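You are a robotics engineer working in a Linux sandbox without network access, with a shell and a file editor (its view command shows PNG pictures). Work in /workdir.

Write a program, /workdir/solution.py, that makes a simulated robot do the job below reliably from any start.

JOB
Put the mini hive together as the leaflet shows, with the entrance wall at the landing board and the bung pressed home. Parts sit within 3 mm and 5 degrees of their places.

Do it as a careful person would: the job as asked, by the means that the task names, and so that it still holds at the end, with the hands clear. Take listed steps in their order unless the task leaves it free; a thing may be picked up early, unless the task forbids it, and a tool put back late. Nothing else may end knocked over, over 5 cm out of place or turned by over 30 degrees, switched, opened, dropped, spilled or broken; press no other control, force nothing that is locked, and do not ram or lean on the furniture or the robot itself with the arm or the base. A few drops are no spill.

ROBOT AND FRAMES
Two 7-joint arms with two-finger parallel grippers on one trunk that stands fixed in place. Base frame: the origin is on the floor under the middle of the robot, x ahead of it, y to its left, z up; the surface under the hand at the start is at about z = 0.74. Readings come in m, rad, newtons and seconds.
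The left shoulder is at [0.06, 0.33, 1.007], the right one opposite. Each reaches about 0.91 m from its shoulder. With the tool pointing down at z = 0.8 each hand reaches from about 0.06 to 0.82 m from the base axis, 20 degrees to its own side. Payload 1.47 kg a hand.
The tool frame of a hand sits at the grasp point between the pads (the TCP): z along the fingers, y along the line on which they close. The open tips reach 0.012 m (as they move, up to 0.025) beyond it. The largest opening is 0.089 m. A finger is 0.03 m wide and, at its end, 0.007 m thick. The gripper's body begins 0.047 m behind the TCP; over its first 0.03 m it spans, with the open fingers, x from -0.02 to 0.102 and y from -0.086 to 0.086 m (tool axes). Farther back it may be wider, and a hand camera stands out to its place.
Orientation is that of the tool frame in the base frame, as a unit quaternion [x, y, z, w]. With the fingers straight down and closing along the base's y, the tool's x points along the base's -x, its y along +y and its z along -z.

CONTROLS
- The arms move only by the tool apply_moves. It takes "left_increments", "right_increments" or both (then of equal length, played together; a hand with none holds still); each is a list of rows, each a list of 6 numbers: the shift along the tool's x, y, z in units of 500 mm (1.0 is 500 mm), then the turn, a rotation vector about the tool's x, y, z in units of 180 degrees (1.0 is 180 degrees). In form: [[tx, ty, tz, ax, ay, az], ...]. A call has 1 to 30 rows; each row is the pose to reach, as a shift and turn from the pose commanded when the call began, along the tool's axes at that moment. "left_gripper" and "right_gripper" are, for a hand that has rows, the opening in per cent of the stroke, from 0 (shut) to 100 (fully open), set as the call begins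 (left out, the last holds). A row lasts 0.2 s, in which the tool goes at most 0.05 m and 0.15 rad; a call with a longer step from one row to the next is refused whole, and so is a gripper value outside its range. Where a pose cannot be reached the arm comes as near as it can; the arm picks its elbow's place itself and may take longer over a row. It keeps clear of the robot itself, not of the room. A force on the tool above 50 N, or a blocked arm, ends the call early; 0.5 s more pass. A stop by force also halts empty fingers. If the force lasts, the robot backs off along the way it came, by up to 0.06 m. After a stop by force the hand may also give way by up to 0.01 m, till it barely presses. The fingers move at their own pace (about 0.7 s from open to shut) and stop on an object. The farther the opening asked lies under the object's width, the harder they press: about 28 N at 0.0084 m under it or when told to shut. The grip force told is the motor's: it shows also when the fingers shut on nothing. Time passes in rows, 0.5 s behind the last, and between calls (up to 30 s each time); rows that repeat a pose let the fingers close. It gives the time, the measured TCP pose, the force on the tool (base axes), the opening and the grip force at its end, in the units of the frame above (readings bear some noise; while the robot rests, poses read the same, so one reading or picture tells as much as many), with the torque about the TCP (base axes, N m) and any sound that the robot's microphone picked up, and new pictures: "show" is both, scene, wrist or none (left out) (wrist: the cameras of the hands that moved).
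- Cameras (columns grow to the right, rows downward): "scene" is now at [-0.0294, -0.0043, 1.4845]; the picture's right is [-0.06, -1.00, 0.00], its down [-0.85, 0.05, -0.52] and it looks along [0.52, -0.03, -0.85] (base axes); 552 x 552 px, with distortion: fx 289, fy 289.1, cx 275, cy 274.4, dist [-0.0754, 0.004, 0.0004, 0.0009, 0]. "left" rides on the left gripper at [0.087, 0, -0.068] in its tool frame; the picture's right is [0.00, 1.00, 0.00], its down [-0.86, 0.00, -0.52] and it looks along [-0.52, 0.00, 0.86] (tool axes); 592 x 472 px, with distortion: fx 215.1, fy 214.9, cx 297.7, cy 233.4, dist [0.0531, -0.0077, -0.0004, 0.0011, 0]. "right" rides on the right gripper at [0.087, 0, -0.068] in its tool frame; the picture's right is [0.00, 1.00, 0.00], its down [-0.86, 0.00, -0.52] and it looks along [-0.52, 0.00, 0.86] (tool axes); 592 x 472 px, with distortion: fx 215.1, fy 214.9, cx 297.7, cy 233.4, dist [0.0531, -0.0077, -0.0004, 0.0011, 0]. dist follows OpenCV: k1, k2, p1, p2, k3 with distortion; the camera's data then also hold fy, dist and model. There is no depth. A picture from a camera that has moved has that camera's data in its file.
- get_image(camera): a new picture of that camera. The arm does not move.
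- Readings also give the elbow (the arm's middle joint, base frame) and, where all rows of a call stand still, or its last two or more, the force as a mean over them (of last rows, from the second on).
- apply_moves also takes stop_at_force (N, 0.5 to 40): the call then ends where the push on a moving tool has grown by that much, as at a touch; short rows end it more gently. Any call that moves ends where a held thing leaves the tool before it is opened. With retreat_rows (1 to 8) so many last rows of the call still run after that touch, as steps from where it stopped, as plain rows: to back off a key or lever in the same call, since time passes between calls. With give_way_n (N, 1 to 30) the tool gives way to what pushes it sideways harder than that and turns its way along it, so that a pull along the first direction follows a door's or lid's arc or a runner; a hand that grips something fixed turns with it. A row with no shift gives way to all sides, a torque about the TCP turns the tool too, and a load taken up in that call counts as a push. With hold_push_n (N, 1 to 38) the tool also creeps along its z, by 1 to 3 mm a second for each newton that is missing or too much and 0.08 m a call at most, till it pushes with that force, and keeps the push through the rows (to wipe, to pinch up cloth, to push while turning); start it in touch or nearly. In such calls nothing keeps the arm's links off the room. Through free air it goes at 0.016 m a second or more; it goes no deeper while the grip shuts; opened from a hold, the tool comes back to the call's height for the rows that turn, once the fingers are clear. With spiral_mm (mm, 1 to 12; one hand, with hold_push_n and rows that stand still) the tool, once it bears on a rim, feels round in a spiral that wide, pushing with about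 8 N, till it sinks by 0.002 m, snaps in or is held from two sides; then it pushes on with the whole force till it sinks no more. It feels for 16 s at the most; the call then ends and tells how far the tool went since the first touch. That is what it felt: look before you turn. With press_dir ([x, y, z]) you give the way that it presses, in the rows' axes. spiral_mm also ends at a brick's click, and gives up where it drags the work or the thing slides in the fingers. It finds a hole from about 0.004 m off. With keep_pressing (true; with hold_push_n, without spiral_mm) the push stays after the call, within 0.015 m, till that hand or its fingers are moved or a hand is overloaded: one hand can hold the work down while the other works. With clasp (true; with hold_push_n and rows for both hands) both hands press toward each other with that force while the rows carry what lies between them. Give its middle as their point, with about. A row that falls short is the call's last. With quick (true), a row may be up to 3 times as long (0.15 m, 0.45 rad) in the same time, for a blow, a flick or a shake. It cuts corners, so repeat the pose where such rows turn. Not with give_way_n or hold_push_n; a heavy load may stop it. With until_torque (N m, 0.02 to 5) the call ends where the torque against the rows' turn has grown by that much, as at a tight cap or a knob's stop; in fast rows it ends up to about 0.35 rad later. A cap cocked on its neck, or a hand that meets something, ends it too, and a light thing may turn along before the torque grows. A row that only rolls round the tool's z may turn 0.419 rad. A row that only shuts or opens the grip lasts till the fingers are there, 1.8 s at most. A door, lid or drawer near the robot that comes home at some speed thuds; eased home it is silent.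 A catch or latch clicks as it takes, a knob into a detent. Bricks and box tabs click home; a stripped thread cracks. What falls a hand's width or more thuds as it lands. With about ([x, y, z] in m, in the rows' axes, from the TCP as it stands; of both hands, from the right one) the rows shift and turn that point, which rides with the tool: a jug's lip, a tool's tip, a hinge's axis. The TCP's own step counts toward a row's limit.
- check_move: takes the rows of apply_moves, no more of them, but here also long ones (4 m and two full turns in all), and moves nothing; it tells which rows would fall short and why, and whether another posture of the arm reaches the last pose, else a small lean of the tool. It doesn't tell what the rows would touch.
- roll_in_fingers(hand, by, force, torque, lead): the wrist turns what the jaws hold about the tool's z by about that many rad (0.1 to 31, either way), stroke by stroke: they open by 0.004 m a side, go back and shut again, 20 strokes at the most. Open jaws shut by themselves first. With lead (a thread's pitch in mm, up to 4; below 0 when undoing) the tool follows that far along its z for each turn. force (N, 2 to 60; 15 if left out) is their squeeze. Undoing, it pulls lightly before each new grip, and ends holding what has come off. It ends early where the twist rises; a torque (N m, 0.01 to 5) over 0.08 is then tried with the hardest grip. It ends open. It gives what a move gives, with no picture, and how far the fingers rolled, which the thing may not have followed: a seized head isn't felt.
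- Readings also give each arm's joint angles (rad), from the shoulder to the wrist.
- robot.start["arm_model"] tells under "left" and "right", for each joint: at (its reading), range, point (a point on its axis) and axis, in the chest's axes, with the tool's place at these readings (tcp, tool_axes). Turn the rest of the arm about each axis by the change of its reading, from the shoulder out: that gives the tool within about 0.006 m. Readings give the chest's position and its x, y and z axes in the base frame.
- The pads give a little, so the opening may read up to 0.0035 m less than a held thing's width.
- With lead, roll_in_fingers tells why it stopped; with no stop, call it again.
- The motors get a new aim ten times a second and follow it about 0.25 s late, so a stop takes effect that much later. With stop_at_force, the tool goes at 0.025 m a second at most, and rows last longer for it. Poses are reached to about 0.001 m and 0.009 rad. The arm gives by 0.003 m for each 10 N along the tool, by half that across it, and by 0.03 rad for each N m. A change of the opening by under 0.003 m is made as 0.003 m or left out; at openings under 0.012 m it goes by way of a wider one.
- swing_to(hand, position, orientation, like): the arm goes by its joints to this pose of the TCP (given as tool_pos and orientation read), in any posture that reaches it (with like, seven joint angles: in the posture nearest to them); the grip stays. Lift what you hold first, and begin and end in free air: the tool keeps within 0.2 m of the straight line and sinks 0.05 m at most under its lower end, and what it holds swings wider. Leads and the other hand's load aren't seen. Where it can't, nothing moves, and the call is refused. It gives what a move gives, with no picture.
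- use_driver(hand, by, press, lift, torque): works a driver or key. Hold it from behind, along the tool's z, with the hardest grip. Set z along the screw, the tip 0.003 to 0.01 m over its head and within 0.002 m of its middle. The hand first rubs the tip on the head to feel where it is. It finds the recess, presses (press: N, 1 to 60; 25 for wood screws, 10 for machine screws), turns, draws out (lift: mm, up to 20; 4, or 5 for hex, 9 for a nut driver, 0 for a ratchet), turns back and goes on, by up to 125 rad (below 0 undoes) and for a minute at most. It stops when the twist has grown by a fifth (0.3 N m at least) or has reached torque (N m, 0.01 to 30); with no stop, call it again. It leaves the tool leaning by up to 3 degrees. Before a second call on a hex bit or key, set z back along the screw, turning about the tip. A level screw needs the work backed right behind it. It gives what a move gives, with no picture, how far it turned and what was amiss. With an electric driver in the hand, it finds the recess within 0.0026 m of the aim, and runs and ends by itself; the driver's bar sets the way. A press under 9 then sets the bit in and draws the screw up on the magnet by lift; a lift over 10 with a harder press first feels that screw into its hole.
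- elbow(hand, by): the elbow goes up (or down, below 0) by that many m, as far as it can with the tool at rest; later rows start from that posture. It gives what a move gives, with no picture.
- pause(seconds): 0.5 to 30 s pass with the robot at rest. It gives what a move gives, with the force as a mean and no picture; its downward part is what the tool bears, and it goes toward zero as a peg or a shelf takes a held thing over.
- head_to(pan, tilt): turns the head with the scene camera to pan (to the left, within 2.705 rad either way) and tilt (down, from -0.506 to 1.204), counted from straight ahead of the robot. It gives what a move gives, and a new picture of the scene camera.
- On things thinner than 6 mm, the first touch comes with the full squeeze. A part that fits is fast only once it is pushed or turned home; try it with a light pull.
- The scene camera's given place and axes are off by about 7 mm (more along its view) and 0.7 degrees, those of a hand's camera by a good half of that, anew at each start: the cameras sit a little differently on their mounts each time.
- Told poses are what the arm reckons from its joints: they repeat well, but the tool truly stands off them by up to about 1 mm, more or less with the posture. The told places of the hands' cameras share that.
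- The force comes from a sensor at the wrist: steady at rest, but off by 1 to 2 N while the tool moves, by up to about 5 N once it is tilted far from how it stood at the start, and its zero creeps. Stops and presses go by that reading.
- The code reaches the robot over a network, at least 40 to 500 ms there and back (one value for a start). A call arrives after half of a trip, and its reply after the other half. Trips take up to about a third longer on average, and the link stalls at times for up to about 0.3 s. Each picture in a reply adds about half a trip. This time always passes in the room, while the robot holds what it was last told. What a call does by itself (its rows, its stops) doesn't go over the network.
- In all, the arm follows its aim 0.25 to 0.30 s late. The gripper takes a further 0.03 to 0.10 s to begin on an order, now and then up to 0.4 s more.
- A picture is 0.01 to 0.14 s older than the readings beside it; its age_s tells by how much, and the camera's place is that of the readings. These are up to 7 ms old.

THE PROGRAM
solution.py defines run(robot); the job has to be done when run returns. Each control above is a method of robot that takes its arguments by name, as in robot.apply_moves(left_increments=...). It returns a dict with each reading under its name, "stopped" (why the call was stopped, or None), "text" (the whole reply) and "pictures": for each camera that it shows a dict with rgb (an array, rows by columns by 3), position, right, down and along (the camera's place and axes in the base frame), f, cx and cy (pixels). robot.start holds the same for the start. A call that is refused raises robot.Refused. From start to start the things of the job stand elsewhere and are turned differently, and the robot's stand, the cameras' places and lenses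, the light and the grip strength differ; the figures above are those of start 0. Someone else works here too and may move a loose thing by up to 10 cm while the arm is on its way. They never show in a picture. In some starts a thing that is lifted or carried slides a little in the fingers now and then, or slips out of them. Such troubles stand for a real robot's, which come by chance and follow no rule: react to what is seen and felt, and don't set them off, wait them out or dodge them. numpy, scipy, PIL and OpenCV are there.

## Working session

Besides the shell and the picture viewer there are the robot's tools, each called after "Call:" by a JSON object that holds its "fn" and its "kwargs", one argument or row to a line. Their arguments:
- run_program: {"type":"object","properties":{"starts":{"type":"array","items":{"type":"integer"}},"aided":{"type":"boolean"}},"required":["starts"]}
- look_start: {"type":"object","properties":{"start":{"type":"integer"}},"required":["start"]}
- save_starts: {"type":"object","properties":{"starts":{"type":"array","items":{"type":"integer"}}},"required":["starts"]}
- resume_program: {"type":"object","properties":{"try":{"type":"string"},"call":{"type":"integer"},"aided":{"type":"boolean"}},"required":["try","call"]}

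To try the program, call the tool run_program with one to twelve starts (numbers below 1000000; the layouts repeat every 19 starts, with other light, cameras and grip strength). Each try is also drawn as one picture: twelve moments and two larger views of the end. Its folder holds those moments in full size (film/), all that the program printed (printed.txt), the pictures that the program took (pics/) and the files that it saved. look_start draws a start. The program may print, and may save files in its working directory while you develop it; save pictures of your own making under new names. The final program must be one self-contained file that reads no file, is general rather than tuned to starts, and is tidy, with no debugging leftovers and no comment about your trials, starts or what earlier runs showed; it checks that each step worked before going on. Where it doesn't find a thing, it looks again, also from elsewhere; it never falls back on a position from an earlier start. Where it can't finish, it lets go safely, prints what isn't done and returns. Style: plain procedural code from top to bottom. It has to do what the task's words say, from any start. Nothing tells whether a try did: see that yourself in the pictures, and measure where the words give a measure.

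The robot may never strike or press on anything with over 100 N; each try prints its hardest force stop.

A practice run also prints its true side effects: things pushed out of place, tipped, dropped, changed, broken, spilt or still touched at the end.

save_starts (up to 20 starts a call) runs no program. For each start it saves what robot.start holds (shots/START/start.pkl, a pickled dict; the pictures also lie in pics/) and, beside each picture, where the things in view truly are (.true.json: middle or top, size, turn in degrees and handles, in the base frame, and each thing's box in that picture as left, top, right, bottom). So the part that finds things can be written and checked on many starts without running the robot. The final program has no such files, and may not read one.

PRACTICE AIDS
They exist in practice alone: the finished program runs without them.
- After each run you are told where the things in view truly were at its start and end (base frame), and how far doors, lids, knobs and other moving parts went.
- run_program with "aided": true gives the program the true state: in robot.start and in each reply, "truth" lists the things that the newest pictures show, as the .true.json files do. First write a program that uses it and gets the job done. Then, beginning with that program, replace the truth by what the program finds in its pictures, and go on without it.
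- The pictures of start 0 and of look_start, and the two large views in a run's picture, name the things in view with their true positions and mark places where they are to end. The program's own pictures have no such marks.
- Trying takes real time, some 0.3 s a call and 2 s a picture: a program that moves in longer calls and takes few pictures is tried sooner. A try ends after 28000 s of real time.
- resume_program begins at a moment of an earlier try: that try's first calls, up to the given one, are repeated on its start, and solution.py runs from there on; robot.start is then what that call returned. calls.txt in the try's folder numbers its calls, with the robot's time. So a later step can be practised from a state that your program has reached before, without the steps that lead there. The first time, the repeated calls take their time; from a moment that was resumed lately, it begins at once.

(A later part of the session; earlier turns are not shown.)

```bash
cd /workdir; wc -l src/*.py; cat dev/build.sh; cat src/a_geometry.py src/b_kit.py
```

```text
  173 src/a_geometry.py
  139 src/b_kit.py
  167 src/c_vision.py
  221 src/d_search.py
  346 src/e_plan.py
  148 src/f_motion.py
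  135 src/g_look.py
  288 src/h_build.py
   22 src/z_run.py
 1639 total
#!/bin/bash
cd /workdir; cat src/*.py > solution.py; if [ "$1" != clean ] && [ -f dev/spy.py ]; then cat dev/spy.py >> solution.py; fi; python3 -c "import ast;ast.parse(open('solution.py').read())"
"""Put the mini hive together in the leaflet's order.

Every part is known as a set of convex solids. The program finds the parts by fitting the edges of
these models to its pictures, plans each grasp for reach and clearance, lines the held part up with
the hive by sight, sets it in by feel and looks again before it goes on.

Shapes are written in mm, everything else is in m, rad and N. Poses are 4 x 4 matrices.
"""
import contextlib
import itertools

import cv2
import numpy as np
from scipy.linalg import block_diag
from scipy.spatial import ConvexHull
from scipy.spatial.transform import Rotation

MM = 0.001
DEG = np.pi / 180
X, Y, Z = np.eye(3)


# ---------------------------------------------------------------- poses

def shift(x=0.0, y=0.0, z=0.0):
    pose = np.eye(4)
    pose[:3, 3] = x, y, z
    return pose


def turn(rotvec):
    pose = np.eye(4)
    pose[:3, :3] = Rotation.from_rotvec(rotvec).as_matrix()
    return pose


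def twist_pose(twist):
    return shift(*twist[:3]) @ turn(twist[3:])


def twist_between(a, b):
    """The shift and turn from pose a to pose b, in a's axes."""
    step = np.linalg.inv(a) @ b
    return np.r_[step[:3, 3], Rotation.from_matrix(step[:3, :3]).as_rotvec()]


def pose_errors(starts, ends):
    """The shifts and turns from many poses to as many others, along and about the base's axes."""
    turns = Rotation.from_matrix(ends[:, :3, :3] @ starts[:, :3, :3].transpose(0, 2, 1)).as_rotvec()
    return np.c_[ends[:, :3, 3] - starts[:, :3, 3], turns]


def error_between(a, b):
    return pose_errors(a[None], b[None])[0]


def swivels(start, ends):
    """The angles by which many poses are turned from one."""
    return np.linalg.norm(pose_errors(np.tile(start, (len(ends), 1, 1)), ends)[:, 3:], axis=1)


def apart(a, b, mm, degrees):
    errors = error_between(a, b)
    return np.linalg.norm(errors[:3]) > mm * MM or np.linalg.norm(errors[3:]) > degrees * DEG


def nudged(pose, errors):
    """The pose shifted along the base's axes, and turned about them on the spot."""
    out = turn(errors[3:]) @ pose
    out[:3, 3] = pose[:3, 3] + errors[:3]
    return out


def placed(pose, points):
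    return points @ pose[:3, :3].T + pose[:3, 3]


def raised(pose, height):
    return shift(z=height) @ pose


def at_height(pose, height):
    return raised(pose, height - pose[2, 3])


def upright(pose, height):
    """The pose without its tilt, at this height."""
    return shift(*pose[:2, 3], height) @ turn(Z * np.arctan2(pose[1, 0], pose[0, 0]))


def tilted(pose):
    return pose[2, 2] < np.cos(1.5 * DEG)


def unit(v):
    return v / np.maximum(np.linalg.norm(v, axis=-1, keepdims=True), 1e-12)


def doubt(mm, degrees, pivot=np.eye(4)):
    """How far a pose may be off along and about the axes of a pivot on it, as an inverse covariance."""
    back = pivot[:3, :3].T
    lever = np.block([[back, back @ np.cross(np.eye(3), pivot[:3, 3]).T], [np.zeros((3, 3)), back]])
    sizes = np.r_[np.broadcast_to(mm, 3) * MM, np.broadcast_to(degrees, 3) * DEG]
    return lever.T @ np.diag(1 / sizes ** 2) @ lever


# ---------------------------------------------------------------- solids and shapes

def solid(corners, plain=False):
    """A convex solid. A plain one hides and blocks things, but its edges are not looked for."""
    corners = np.array(corners, float) * MM
    planes = np.unique(ConvexHull(corners).equations.round(7) + 0.0, axis=0)
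    return {"corners": corners, "planes": planes, "plain": plain}


def box(xs, ys, zs, plain=False):
    return solid(list(itertools.product(xs, ys, zs)), plain)


def both(half):
    return -half, half


def drum(rings):
    """A body of revolution from (radius, height) pairs."""
    angles = np.arange(24) * 15 * DEG
    return solid([(r * np.cos(a), r * np.sin(a), z) for r, z in rings for a in angles])


def corners_of(solids):
    return np.concatenate([s["corners"] for s in solids])


def gap_to(solids, points):
    """Roughly the distance of each point from the solids; below 0 inside."""
    return np.min([(points @ s["planes"][:, :3].T + s["planes"][:, 3]).max(-1) for s in solids], axis=0)


def edges_of(body, spacing):
    """Rows of point, direction and the two face normals along a solid's edges."""
    planes, corners = body["planes"], body["corners"]
    on_plane = abs(corners @ planes[:, :3].T + planes[:, 3]) < 1e-6
    rows = []
    for i, j in itertools.combinations(range(len(planes)), 2):
        ends = corners[on_plane[:, i] & on_plane[:, j]]
        if len(ends) == 2:
            count = int(np.ceil(np.linalg.norm(ends[1] - ends[0]) / spacing))
            for part in (np.arange(count) + 0.5) / count:
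                rows.append([ends[0] + part * (ends[1] - ends[0]), unit(ends[1] - ends[0]), planes[i, :3], planes[j, :3]])
    return np.array(rows)


def shape(solids, marks=()):
    """Solids with the edges that a picture can show: outer ones, and the rims of marks and holes."""
    edges = [edges_of(s, 2.5 * MM) for s in solids if not s["plain"]]
    edges = np.concatenate(edges) if edges else np.zeros((0, 4, 3))
    point, first, second = edges[:, 0], edges[:, 2], edges[:, 3]
    into_first = unit(first * (first * second).sum(1, keepdims=True) - second)
    into_second = unit(second * (first * second).sum(1, keepdims=True) - first)
    keep = np.ones(len(edges), bool)
    if len(edges):
        for probe in (first + into_first, second + into_second):
            keep &= gap_to(solids, point + 0.15 * MM * probe) > 0
    rows = [edges[keep]]
    for outline, normal in marks:
        outline = np.array(outline, float) * MM
        for a, b in zip(outline, np.roll(outline, -1, axis=0)):
            count = int(np.ceil(np.linalg.norm(b - a) / (2.5 * MM)))
            rows.append([[a + (k + 0.5) / count * (b - a), unit(b - a), normal, normal] for k in range(count)])
    corners = corners_of(solids)
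    return {"solids": solids, "edges": np.concatenate(rows), "low": corners.min(0), "high": corners.max(0)}


# ---------------------------------------------------------------- the kit
# Each part stands on z = 0 of its own frame, turned as it sits in the hive: x points from the
# landing board to the back wall.

def board_shape():
    """The work board with the rails of its holders and of the floor's jig."""
    rails = [box((-130, -120), (2, 78), (0, 11))]
    for s in (-1, 1):
        rails += [box((x + 5.6 * s, x + 14 * s), ys, (0, 16)) for x in (50, 130) for ys in ((165, 195), (275, 305))]
        rails += [box((50, 130), (y + 5.6 * s, y + 14 * s), (0, 16)) for y in (361, 413)]
        rails += [box((-125, -65), (y + 12 * s, y + 18 * s), (0, 10)) for y in range(181, 406, 56)]
        rails += [box((20, 120), (104.5 * s, 114 * s), (0, 8)), box((70 + 74.5 * s, 70 + 82 * s), both(70), (0, 8))]
    return shape([box(both(180), both(440), (-10, 0))] + [{**rail, "plain": True} for rail in rails])


def floor_shape():
    solids = [box(both(73.8), both(103.8), (0, 22)), box((-112, -73.8), both(54.7), (12, 22))]
    for sx, sy in itertools.product((-1, 1), repeat=2):
        for xs, ys in (((67.6, 73.8), (80.2, 103.8)), ((50.2, 67.6), (97.6, 103.8)),
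                       ((56.4, 67.6), (86.4, 97.6)), ((50.2, 56.4), (80.2, 86.4))):
            solids.append(box(sx * np.array(xs), sy * np.array(ys), (22, 127)))
    for sy in (-1, 1):
        for xs, ys in (((-84.6, -81.6), (28.6, 39.6)), ((-76.6, -73.6), (28.6, 39.6)), ((-81.6, -76.6), (35.8, 39.6))):
            solids.append(box(xs, sy * np.array(ys), (22, 40)))
    return shape(solids)


def long_wall_shape(inward):
    notch = 14 if inward > 0 else 0
    solids = [box(both(5), both(85.6), (notch, 105)), box((5 * inward, 13 * inward), both(78.5), (79, 90))]
    solids += [box(both(5), (25.5 * sy, 85.6 * sy), (0, notch)) for sy in (-1, 1) if notch]
    for low, high in ((8.8, 23.2), (40.8, 55.2), (72.8, 78.5)):
        for sy in (-1, 1):
            base = itertools.product((5 * inward, 13 * inward), (sy * low, sy * high), (90, 94))
            top = itertools.product((7.5 * inward, 10.5 * inward), (sy * (low + 2.5), sy * (high - 2.5)), (98,))
            solids.append(solid([*base, *top], plain=True))
    badge = [(-5, 24 * np.cos(a), 62 + 24 * np.sin(a)) for a in np.arange(6) * 60 * DEG]
    return shape(solids, [(badge, -X)] if inward > 0 else [])


def gate_shape():
    teeth = [box(both(2), (low * sy, high * sy), (0, 8)) for low, high in ((4, 8), (16, 20), (27, 35)) for sy in (-1, 1)]
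    return shape([box(both(2), both(35), (8, 40))] + teeth)


def frame_shape():
    solids = [box(both(55.8), both(8), (82, 94)), box(both(38), both(2), (6, 82), plain=True),
              box(both(38), both(8), (0, 6), plain=True)]
    return shape(solids + [box((38 * sx, 44 * sx), both(10), (0, 82)) for sx in (-1, 1)])


def feeder_shape():
    slots = [([(8 * sx, -4, 94), (36 * sx, -4, 94), (36 * sx, 4, 94), (8 * sx, 4, 94)], Z) for sx in (-1, 1)]
    return shape([box(both(55.8), both(8), (82, 94)), box(both(44), both(11), (0, 82))], slots)


def crown_shape():
    battens = [box(both(66.3), (42.4 * sy, 56 * sy), (8, 22)) for sy in (-1, 1)]
    hole = [(13.4 * np.cos(a), 13.4 * np.sin(a), 8) for a in np.arange(24) * 15 * DEG]
    return shape([box(both(72.4), both(102.4), (0, 8))] + battens, [(hole, Z)])


def roof_shape():
    slopes = [(x, y, z) for x, z in ((-85, 39), (-85, 41.5), (0, 68), (85, 41.5), (85, 39)) for y in both(118)]
    return shape([box(both(82.8), both(112.8), (0, 39)), solid(slopes), box(both(8), both(117.8), (64, 82))])


SHAPES = {
    "board": board_shape(),
    "hive floor": floor_shape(),
    "entrance wall": long_wall_shape(1),
    "plain long wall": long_wall_shape(-1),
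    "short wall": shape([box(both(55.6), both(5), (0, 105))]),
    "entrance gate": gate_shape(),
    "wax frame": frame_shape(),
    "frame feeder": feeder_shape(),
    "crown board": crown_shape(),
    "cork bung": shape([drum(((18, 6.7), (18, 17.5), (16.5, 19))), drum(((11.7, 0), (13, 6.7)))]),
    "hive roof": roof_shape(),
}

# name: kind, its holder on the work board (None for loose things), its place on the hive floor
PARTS = {
    "entrance wall": ("entrance wall", (50, 235), (-62, 0, 22)),
    "plain long wall": ("plain long wall", (130, 235), (62, 0, 22)),
    "first short wall": ("short wall", (90, 361), (0, -92, 22)),
    "second short wall": ("short wall", (90, 413), (0, 92, 22)),
    "entrance gate": ("entrance gate", (-125, 40), (-78.7, 0, 22)),
    "first wax frame": ("wax frame", (-95, 405), (0, 64, 30)),
    "second wax frame": ("wax frame", (-95, 349), (0, 32, 30)),
    "third wax frame": ("wax frame", (-95, 293), (0, 0, 30)),
    "fourth wax frame": ("wax frame", (-95, 237), (0, -32, 30)),
    "frame feeder": ("frame feeder", (-95, 181), (0, -64, 30)),
    "crown board": ("crown board", None, (0, 0, 127)),
    "cork bung": ("cork bung", None, (0, 0, 128.5)),
    "hive roof": ("hive roof", None, (0, 0, 115)),
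}
COVERS = ("hive roof", "crown board", "cork bung")
# kind: the least and greatest hue and the least saturation of its paint, and the middle and half size of what is painted
YELLOW, GREEN = (28, 52, 0.8), (60, 160, 0.33)
PAINTS = {
    "entrance wall": (YELLOW, (0, 0, 52.5), (5, 85.6, 52.5)),
    "plain long wall": (YELLOW, (0, 0, 52.5), (5, 85.6, 52.5)),
    "short wall": (YELLOW, (0, 0, 52.5), (55.6, 5, 52.5)),
    "entrance gate": (GREEN, (0, 0, 21), (2, 35, 19)),
    "wax frame": (YELLOW, (0, 0, 44), (37, 2, 37)),
    "frame feeder": (GREEN, (0, 0, 47), (45, 11, 47)),
}
JIG = shift(0.07, 0, 0)
TABLE_HEIGHT = 0.74


# ---------------------------------------------------------------- the gripper, in the tool frame

FULL_OPENING = 0.0888
CAMERA_SPOT, CAMERA_SLANT = np.array([0.087, 0, -0.068]), 31


def tip_reach(opening):
    """How far the fingertips stand beyond the TCP; they swing on links of 55 mm."""
    return np.sqrt(0.055 ** 2 - (opening / 2 - 0.0089) ** 2) - 0.030


def gripper_solids(opening):
    half, tip = opening / 2 / MM, tip_reach(opening) / MM
    shell = [(x, y, z) for xs, z in (((-23, 25), -46), ((-30, 37), -56), ((-38, 40), -160)) for x in xs for y in both(53)]
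    solids = [solid(shell), box((-59, -30), both(19), (-123, -82))]
    for s in (-1, 1):
        link = [(x, s * (half + y), tip - z) for x in both(16) for y, z in ((0, 40), (19, 42), (19, 75), (0, 75))]
        elbow = [(x, s * (half + y), tip - z) for x in both(8) for y, z in ((15, 42), (53, 66), (45, 85), (10, 70))]
        solids += [box(both(16), (s * half, s * (half + 7)), (tip - 40, tip)),
                   box(both(9), (s * half, s * (half + 13.5)), (tip - 45, tip - 10)), solid(link), solid(elbow)]
    return solids


CAMERA_BODY = [box((72, 112), both(16), (-100, -60)), box((35, 90), both(8), (-125, -85))]
WRIST_BODY = [box(both(45), both(45), (-250, -160))]
```

```bash
cd /workdir; cat src/h_build.py src/z_run.py
```

```text
# ---------------------------------------------------------------- building

# kind: how high over its seat a part meets its guides, how low it has to be to count as in them and
# the play it has there along x and y (mm), and by how much it may sag or swivel in the grip (degrees)
FITS = {
    "entrance wall": (105, 3, (0.6, 0.8), 0.15),
    "plain long wall": (105, 3, (0.6, 0.8), 0.15),
    "short wall": (105, 3, (0.8, 0.6), 0.15),
    "entrance gate": (19, 12, (0.5, 0.8), 0.25),
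    "wax frame": (15, 3, (1.0, 1.5), 0.3),
    "frame feeder": (15, 3, (1.0, 1.5), 0.3),
    "crown board": (0, 3, (2.0, 2.0), 1.0),
    "cork bung": (6, 8, (0.8, 0.8), 2.0),
    "hive roof": (21, 5, (1.5, 1.5), 0.6),
}
# Where to try, in units of that play, when a part meets the rim of its guides.
TRIALS = ((0, 0), (0, 0), (1.2, 0), (-1.2, 0), (0, 1.2), (0, -1.2), (1.2, 1.2), (-1.2, -1.2), (1.2, -1.2), (-1.2, 1.2),
          (2.4, 0), (-2.4, 0), (0, 2.4), (0, -2.4))


def still_there(job, name, views):
    """Refine a lying part's pose from these pictures; fails if it is not where it was."""
    world, part = job["world"], job["world"]["things"][name]
    before = part["pose"]
    if not borne_out(fit(world, views, {name: resting_doubt(name, before)})[name]):
        part["pose"] = before
        raise Mishap(f"the {name} is not where it was")


def holds_something(job, hand):
    return opening_of(job, hand) > 0.003 and job["reading"][hand + "_grasp_force"] > 5


def check_grip(job, name, plan):
    if not (holds_something(job, plan["hand"]) and -0.005 < opening_of(job, plan["hand"]) - plan["width"] < 0.003):
        raise Mishap(f"the {name} is not between the fingers")


def backed_off(plan):
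    """The tool's pose on the part when the fingers are just clear of it."""
    return shift(*0.045 * plan["out"]) @ plan["tool"]


def take(job, name, plan):
    """Grip a part and lift it. A grip that is not reached stays noted, so that the next plan differs."""
    hand, part = plan["hand"], job["world"]["things"][name]
    job["balked"].append(part["pose"] @ plan["tool"])
    if not travel(job, hand, plan["entry"], plan["posture"]):
        raise Mishap(f"the {hand} arm finds no way to the {name}")
    if opening_of(job, hand) < 0.08:
        set_fingers(job, hand, FULL_OPENING)
    still_there(job, name, [look(job, hand)])
    set_fingers(job, hand, min(plan["width"] + 0.014, 0.086))
    glide(job, hand, part["pose"] @ backed_off(plan))
    still_there(job, name, [look(job, hand)])
    goal = part["pose"] @ plan["tool"]
    glide(job, hand, part["pose"] @ backed_off(plan))
    feel(job, hand, goal, 0.005, 6)
    if apart(tool_of(job, hand), goal, 2.5, 1.5):
        raise Mishap(f"the fingers do not get round the {name}")
    # The pads centre and square a flat part, but leave it as it lies within their plane.
    keep = (1, 0, 1, 0, 1, name == "entrance gate")
    plan["tool"] = plan["tool"] @ twist_pose(twist_between(goal, tool_of(job, hand)) * keep)
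    set_fingers(job, hand, 0)
    check_grip(job, name, plan)
    job["balked"].pop()
    plan["origin"] = part["pose"]
    glide(job, hand, raised(goal, 0.02), 0.007)
    glide(job, hand, at_height(goal, plan["lift"]), 0.03)


def view_hive(job, name, hand):
    """Pictures from the working hand and the watching one. The hive is put where they show it."""
    world, things = job["world"], job["world"]["things"]
    views = [look(job, camera) for camera in (hand, OTHER[hand]) if job["post"][camera] != "parked"]
    before = things["hive floor"]["pose"]
    rating = fit(world, views[:1], {"hive floor": doubt((1.5, 1.5, 1), (0.08, 0.08, 0.5))})["hive floor"]
    change = things["hive floor"]["pose"] @ np.linalg.inv(before) if borne_out(rating, amount=20) else np.eye(4)
    things["hive floor"]["pose"] = before
    for member in ["hive floor"] + job["done"]:
        things[member]["pose"] = change @ things[member]["pose"]
    for view in views[1:]:
        fit(world, [view], {"hive floor": doubt(0.01, 0.002)}, (3, 2), drifts=[(view, doubt(1, 0.15))])
    if name == "cork bung":
        fit(world, views, {"crown board": doubt((1.5, 1.5, 0.7), (0.08, 0.08, 0.5))})
    return views


def sight(job, name, plan):
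    """Find where the hive stands and how the held part sits. Returns the tool's pose on the part."""
    world, hand, part = job["world"], plan["hand"], job["world"]["things"][name]
    check_grip(job, name, plan)
    tool, sag = tool_of(job, hand), FITS[PARTS[name][0]][3] if plan["to hive"] else 1.5
    unsure = 1.5 * tilted(plan["origin"])
    part["pose"] = gripped = tool @ np.linalg.inv(plan["tool"])
    views = view_hive(job, name, hand)
    slid = [tool @ turn(Y * a * DEG) @ np.linalg.inv(plan["tool"]) for a in range(-24, 25, 2)]
    shifts = grid((0.018, 0, 0.018), 0.0015) @ tool[:3, :3].T
    if_slid = search(world, views, name, slid, shifts, doubt((2, 0.4, 2), (sag, 1, sag), plan["tool"]), count=3)
    slid_pose, part["pose"] = part["pose"], gripped
    as_gripped = fit(world, views, {name: doubt(0.4 + unsure * (X + Z), sag + unsure * Y, plan["tool"])})[name]
    if borne_out(if_slid) and if_slid[0] > as_gripped[0] + 0.08:
        plan["tool"], part["pose"] = np.linalg.inv(slid_pose) @ tool, slid_pose
    elif not borne_out(as_gripped, 0.45):
        raise Mishap(f"the {name} sits askew in the fingers")
    return np.linalg.inv(part["pose"]) @ tool


def sink(job, hand, bottom, mouth):
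    """Lower the held part by feel, slowly where it may meet something. Returns the height that is left."""
    touched = lower(job, hand, bottom + mouth - 0.006, 0.001, 3.5)
    if not touched or tool_of(job, hand)[2, 3] < bottom + mouth - 0.004:
        for _ in range(3):
            if job["aim"][hand][2, 3] > bottom + 0.012:
                lower(job, hand, bottom + 0.005, 0.004, 9)
            elif tool_of(job, hand)[2, 3] > bottom + 0.0015:
                lower(job, hand, bottom - 0.004, 0.001, 6)
    return tool_of(job, hand)[2, 3] - bottom


def set_in(job, name, plan):
    """Carry the held part to the hive and lower it into its seat."""
    world, hand = job["world"], plan["hand"]
    mouth, caught, play, _ = FITS[PARTS[name][0]]
    mouth, size = mouth * MM, world["things"][name]["shape"]["high"]
    stand_off = shift(*world["things"]["hive floor"]["pose"][:3, 0] * (-0.015 if name == "entrance gate" else 0))
    above = at_least(world, stand_off @ seat_near(world, name, plan["goal"]), carry_height(name)) @ plan["tool"]
    glide(job, hand, above, 0.03, via=at_height(above, plan["lift"]))
    watch(job, OTHER[hand])
    grip = sight(job, name, plan)
    glide(job, hand, at_least(world, seat_near(world, name, plan["goal"]), carry_height(name)) @ grip)
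    for trial in TRIALS:
        hover = (seat_near(world, name, plan["goal"]) @ grip)[2, 3] + mouth + 0.006
        if job["aim"][hand][2, 3] > hover:
            lower(job, hand, hover, 0.005, 5)
        else:
            glide(job, hand, at_height(job["aim"][hand], hover), 0.008)
        grip = sight(job, name, plan)
        goal = seat_near(world, name, plan["goal"]) @ shift(*np.multiply(trial, play) * MM) @ grip
        glide(job, hand, raised(goal, mouth + 0.005), 0.01)
        settle(job, hand, raised(goal, mouth + 0.005), np.linalg.inv(grip)[:3, 3], 2 * size[:2].max(), 0.4 * min(play))
        if sink(job, hand, goal[2, 3], mouth) < caught * MM:
            return
    raise Mishap(f"the {name} does not go in")


def stand_up(job, name, plan):
    """Carry the held part to its free patch of the board and set it down there by feel."""
    hand, goal = plan["hand"], plan["goal"]
    glide(job, hand, at_height(goal @ plan["tool"], plan["lift"]), 0.03)
    for height in (0.04, 0.008):
        glide(job, hand, raised(goal @ sight(job, name, plan), height), 0.02)
    if not lower(job, hand, job["aim"][hand][2, 3] - 0.014, 0.001, 3):
        raise Mishap(f"the {name} does not touch the board")
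    job["world"]["things"][name]["pose"] = goal


def let_go(job, plan):
    hand = plan["hand"]
    set_fingers(job, hand, max(plan["width"], opening_of(job, hand)) + 0.0045)
    glide(job, hand, job["aim"][hand] @ np.linalg.inv(plan["tool"]) @ backed_off(plan), 0.01)


def put_back(job, name, plan):
    """Set the held part down where it was taken, by feel; failing that, on what lies under it."""
    world, hand = job["world"], plan["hand"]
    goal = plan["origin"] @ plan["tool"]
    world["things"][name]["pose"] = plan["origin"]
    with contextlib.suppress(Mishap):
        if np.linalg.norm((goal - job["aim"][hand])[:2, 3]) > 0.01:
            glide(job, hand, at_height(goal, plan["lift"]), 0.02, via=at_height(job["aim"][hand], plan["lift"]))
        for x, y in TRIALS[2:6]:
            lower(job, hand, goal[2, 3] - 0.002, 0.004, 5)
            if tool_of(job, hand)[2, 3] < goal[2, 3] + 0.004:
                return
            glide(job, hand, shift(x * MM, y * MM, tool_of(job, hand)[2, 3] + 0.005 - goal[2, 3]) @ goal)
    lower(job, hand, goal[2, 3] - 0.002, 0.004, 5)


def press_bung(job):
    """Press the bung with the shut fingertips till it is heard to snap home. Returns the hand that did it."""
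    world = job["world"]
    top = seats_of(world, "cork bung")[0] @ shift(z=0.019)
    tips = [top @ pinch(0 * Z, -Z, turn(Z * a * DEG)[:3, 0], 0, 0) for a in range(0, 360, 30)]
    for hand in sorted(HANDS, key=lambda hand: np.linalg.norm(shoulder_of(job, hand) - top[:3, 3])):
        take_turn(job, hand, watch)
        set_fingers(job, hand, 0)
        if travel_to_one_of(job, hand, [at_least(world, tip, travel_height(job)) for tip in tips], np.zeros(12)):
            break
    else:
        raise Mishap("the cork bung is out of reach")
    tip = at_height(job["aim"][hand], tips[0][2, 3])
    # Under load the arm yields away from its shoulder. Pressing a little toward it keeps the crown board still.
    way = unit(0.27 * unit((shoulder_of(job, hand) - tip[:3, 3]) * (1, 1, 0)) - Z)
    if not feel(job, hand, raised(tip, 0.012), 0.005, 6):
        feel(job, hand, raised(tip, -0.003), 0.002, 6)
    for force in (16, 24, 32, 38, 38):
        if not job["snapped"]:
            move(job, hand, [job["aim"][hand]] * 10, hold_push_n=force, press_dir=(way @ tip[:3, :3]).tolist())
    move(job, hand, line(job["aim"][hand], shift(*-0.05 * way) @ job["aim"][hand], 0.01))
    glide(job, hand, raised(tip, 0.04), 0.01)
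    return hand


def seen_on_hive(job, name, hand):
    """Look for a part in its seat, and from more sides if need be; it may also have stuck on its way down."""
    world, part = job["world"], job["world"]["things"][name]
    last = part["pose"]
    part["pose"] = seat_near(world, name, last)
    set_fingers(job, hand, FULL_OPENING)
    if name in COVERS:
        rise(job, hand)
        face(job, hand, raised(world["things"]["hive floor"]["pose"], 0.09)[:3, 3], -40 * SIDE[hand], 48)
    views = view_hive(job, name, hand)
    part["pose"] = seat = seat_near(world, name, last)
    if borne_out(fit(world, views, {name: doubt(1.5, 0.7)})[name], 0.64):
        return True
    rise(job, hand)
    views += filter(None, [look_at(job, hand, seat[:3, 3], heading, 25) for heading in (-40, 40)])
    height = (FITS[PARTS[name][0]][0] + 10) * MM / 2
    if borne_out(search(world, views, name, [raised(seat, height)], grid((0.015, 0.015, height), 0.003), doubt(3, 4)), 0.6):
        return True
    part["pose"] = last
    return False


def is_within(world, name, mm, degrees):
    pose = world["things"][name]["pose"]
    return not apart(seat_near(world, name, pose), pose, mm, degrees)


def make_plan(job, name):
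    """Plan for the hand on the part's side, or for the other one where that is awkward."""
    things = job["world"]["things"]
    near = "left" if twist_between(things["hive floor"]["pose"], things[name]["pose"])[1] > 0 else "right"
    far = OTHER[near]
    for planner, turns in ((plan_setting_in, ((near, watch), (far, park), (near, park))), (plan_standing_up, ((far, park), (near, park)))):
        costs = {}
        for hand, wait in turns:
            take_turn(job, hand, wait)
            plan = planner(job, name, hand)
            costs[hand] = plan["cost"] if plan else np.inf
            if costs[hand] < 9:
                break
        else:
            if costs[far] < costs[near]:
                take_turn(job, far)
                plan = planner(job, name, far)
        if plan:
            return {**plan, "to hive": planner is plan_setting_in}
    raise Mishap(f"the {name} is out of reach")


def carry_out(job, name, plan):
    """Take a part to its goal and let go of it. After a mishap, put it back or note where it was lost, and return False."""
    hand, part = plan["hand"], job["world"]["things"][name]
    try:
        take(job, name, plan)
        (set_in if plan["to hive"] else stand_up)(job, name, plan)
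        let_go(job, plan)
        return True
    except Mishap as mishap:
        print(f"Starting over: {mishap}.")
        if "origin" in plan and holds_something(job, hand):
            put_back(job, name, plan)
        elif "origin" in plan:
            part["pose"] = tool_of(job, hand) @ np.linalg.inv(plan["tool"])
        let_go(job, plan)
        return False


def install(job, name):
    """Put one part in its place. Where that goes wrong, find the part again and start over."""
    world, part = job["world"], job["world"]["things"][name]
    for attempt in range(8):
        plan, job["snapped"] = make_plan(job, name), False
        arrived = carry_out(job, name, plan)
        hand = press_bung(job) if arrived and plan["to hive"] and name == "cork bung" else plan["hand"]
        at_hive = np.linalg.norm((seats_of(world, name)[0] - part["pose"])[:2, 3]) < 0.04
        seen = at_hive and seen_on_hive(job, name, hand)
        allowed = 1.9 if name in COVERS and attempt < 3 else 2.5
        if job["snapped"] if name == "cork bung" else seen and is_within(world, name, allowed, 3):
            return
        if not seen:
            find_again(job, name, part["pose"] if arrived else plan.get("origin", part["pose"]))
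    raise Mishap(f"the {name} could not be put in")


def run(robot):
    start = robot.start
    chest = shift(*start["chest position"])
    chest[:3, :3] = Rotation.from_matrix(np.array(start["chest axes"]).T).as_matrix()
    world = {"things": {}, "mount": {camera: np.eye(4) for camera in HANDS + ("scene",)}}
    job = {"robot": robot, "reading": start, "arms": start["arm_model"], "chest": chest, "world": world,
           "post": dict.fromkeys(HANDS), "done": [], "balked": [], "snapped": False}
    job["aim"] = {hand: tool_of(job, hand) for hand in HANDS}
    try:
        survey(job)
        for name in PARTS:
            install(job, name)
            job["done"].append(name)
            if name == "cork bung" and not is_within(world, "crown board", 2.6, 3):
                install(job, "crown board")
        print("The hive is built.")
    except (Mishap, robot.Refused) as trouble:
        print(f"Stopped: {trouble}. Not put in: {', '.join(name for name in PARTS if name not in job['done'])}.")
    for hand in HANDS:
        if job["post"][hand]:
            with contextlib.suppress(Mishap, robot.Refused):
                park(job, hand)
```

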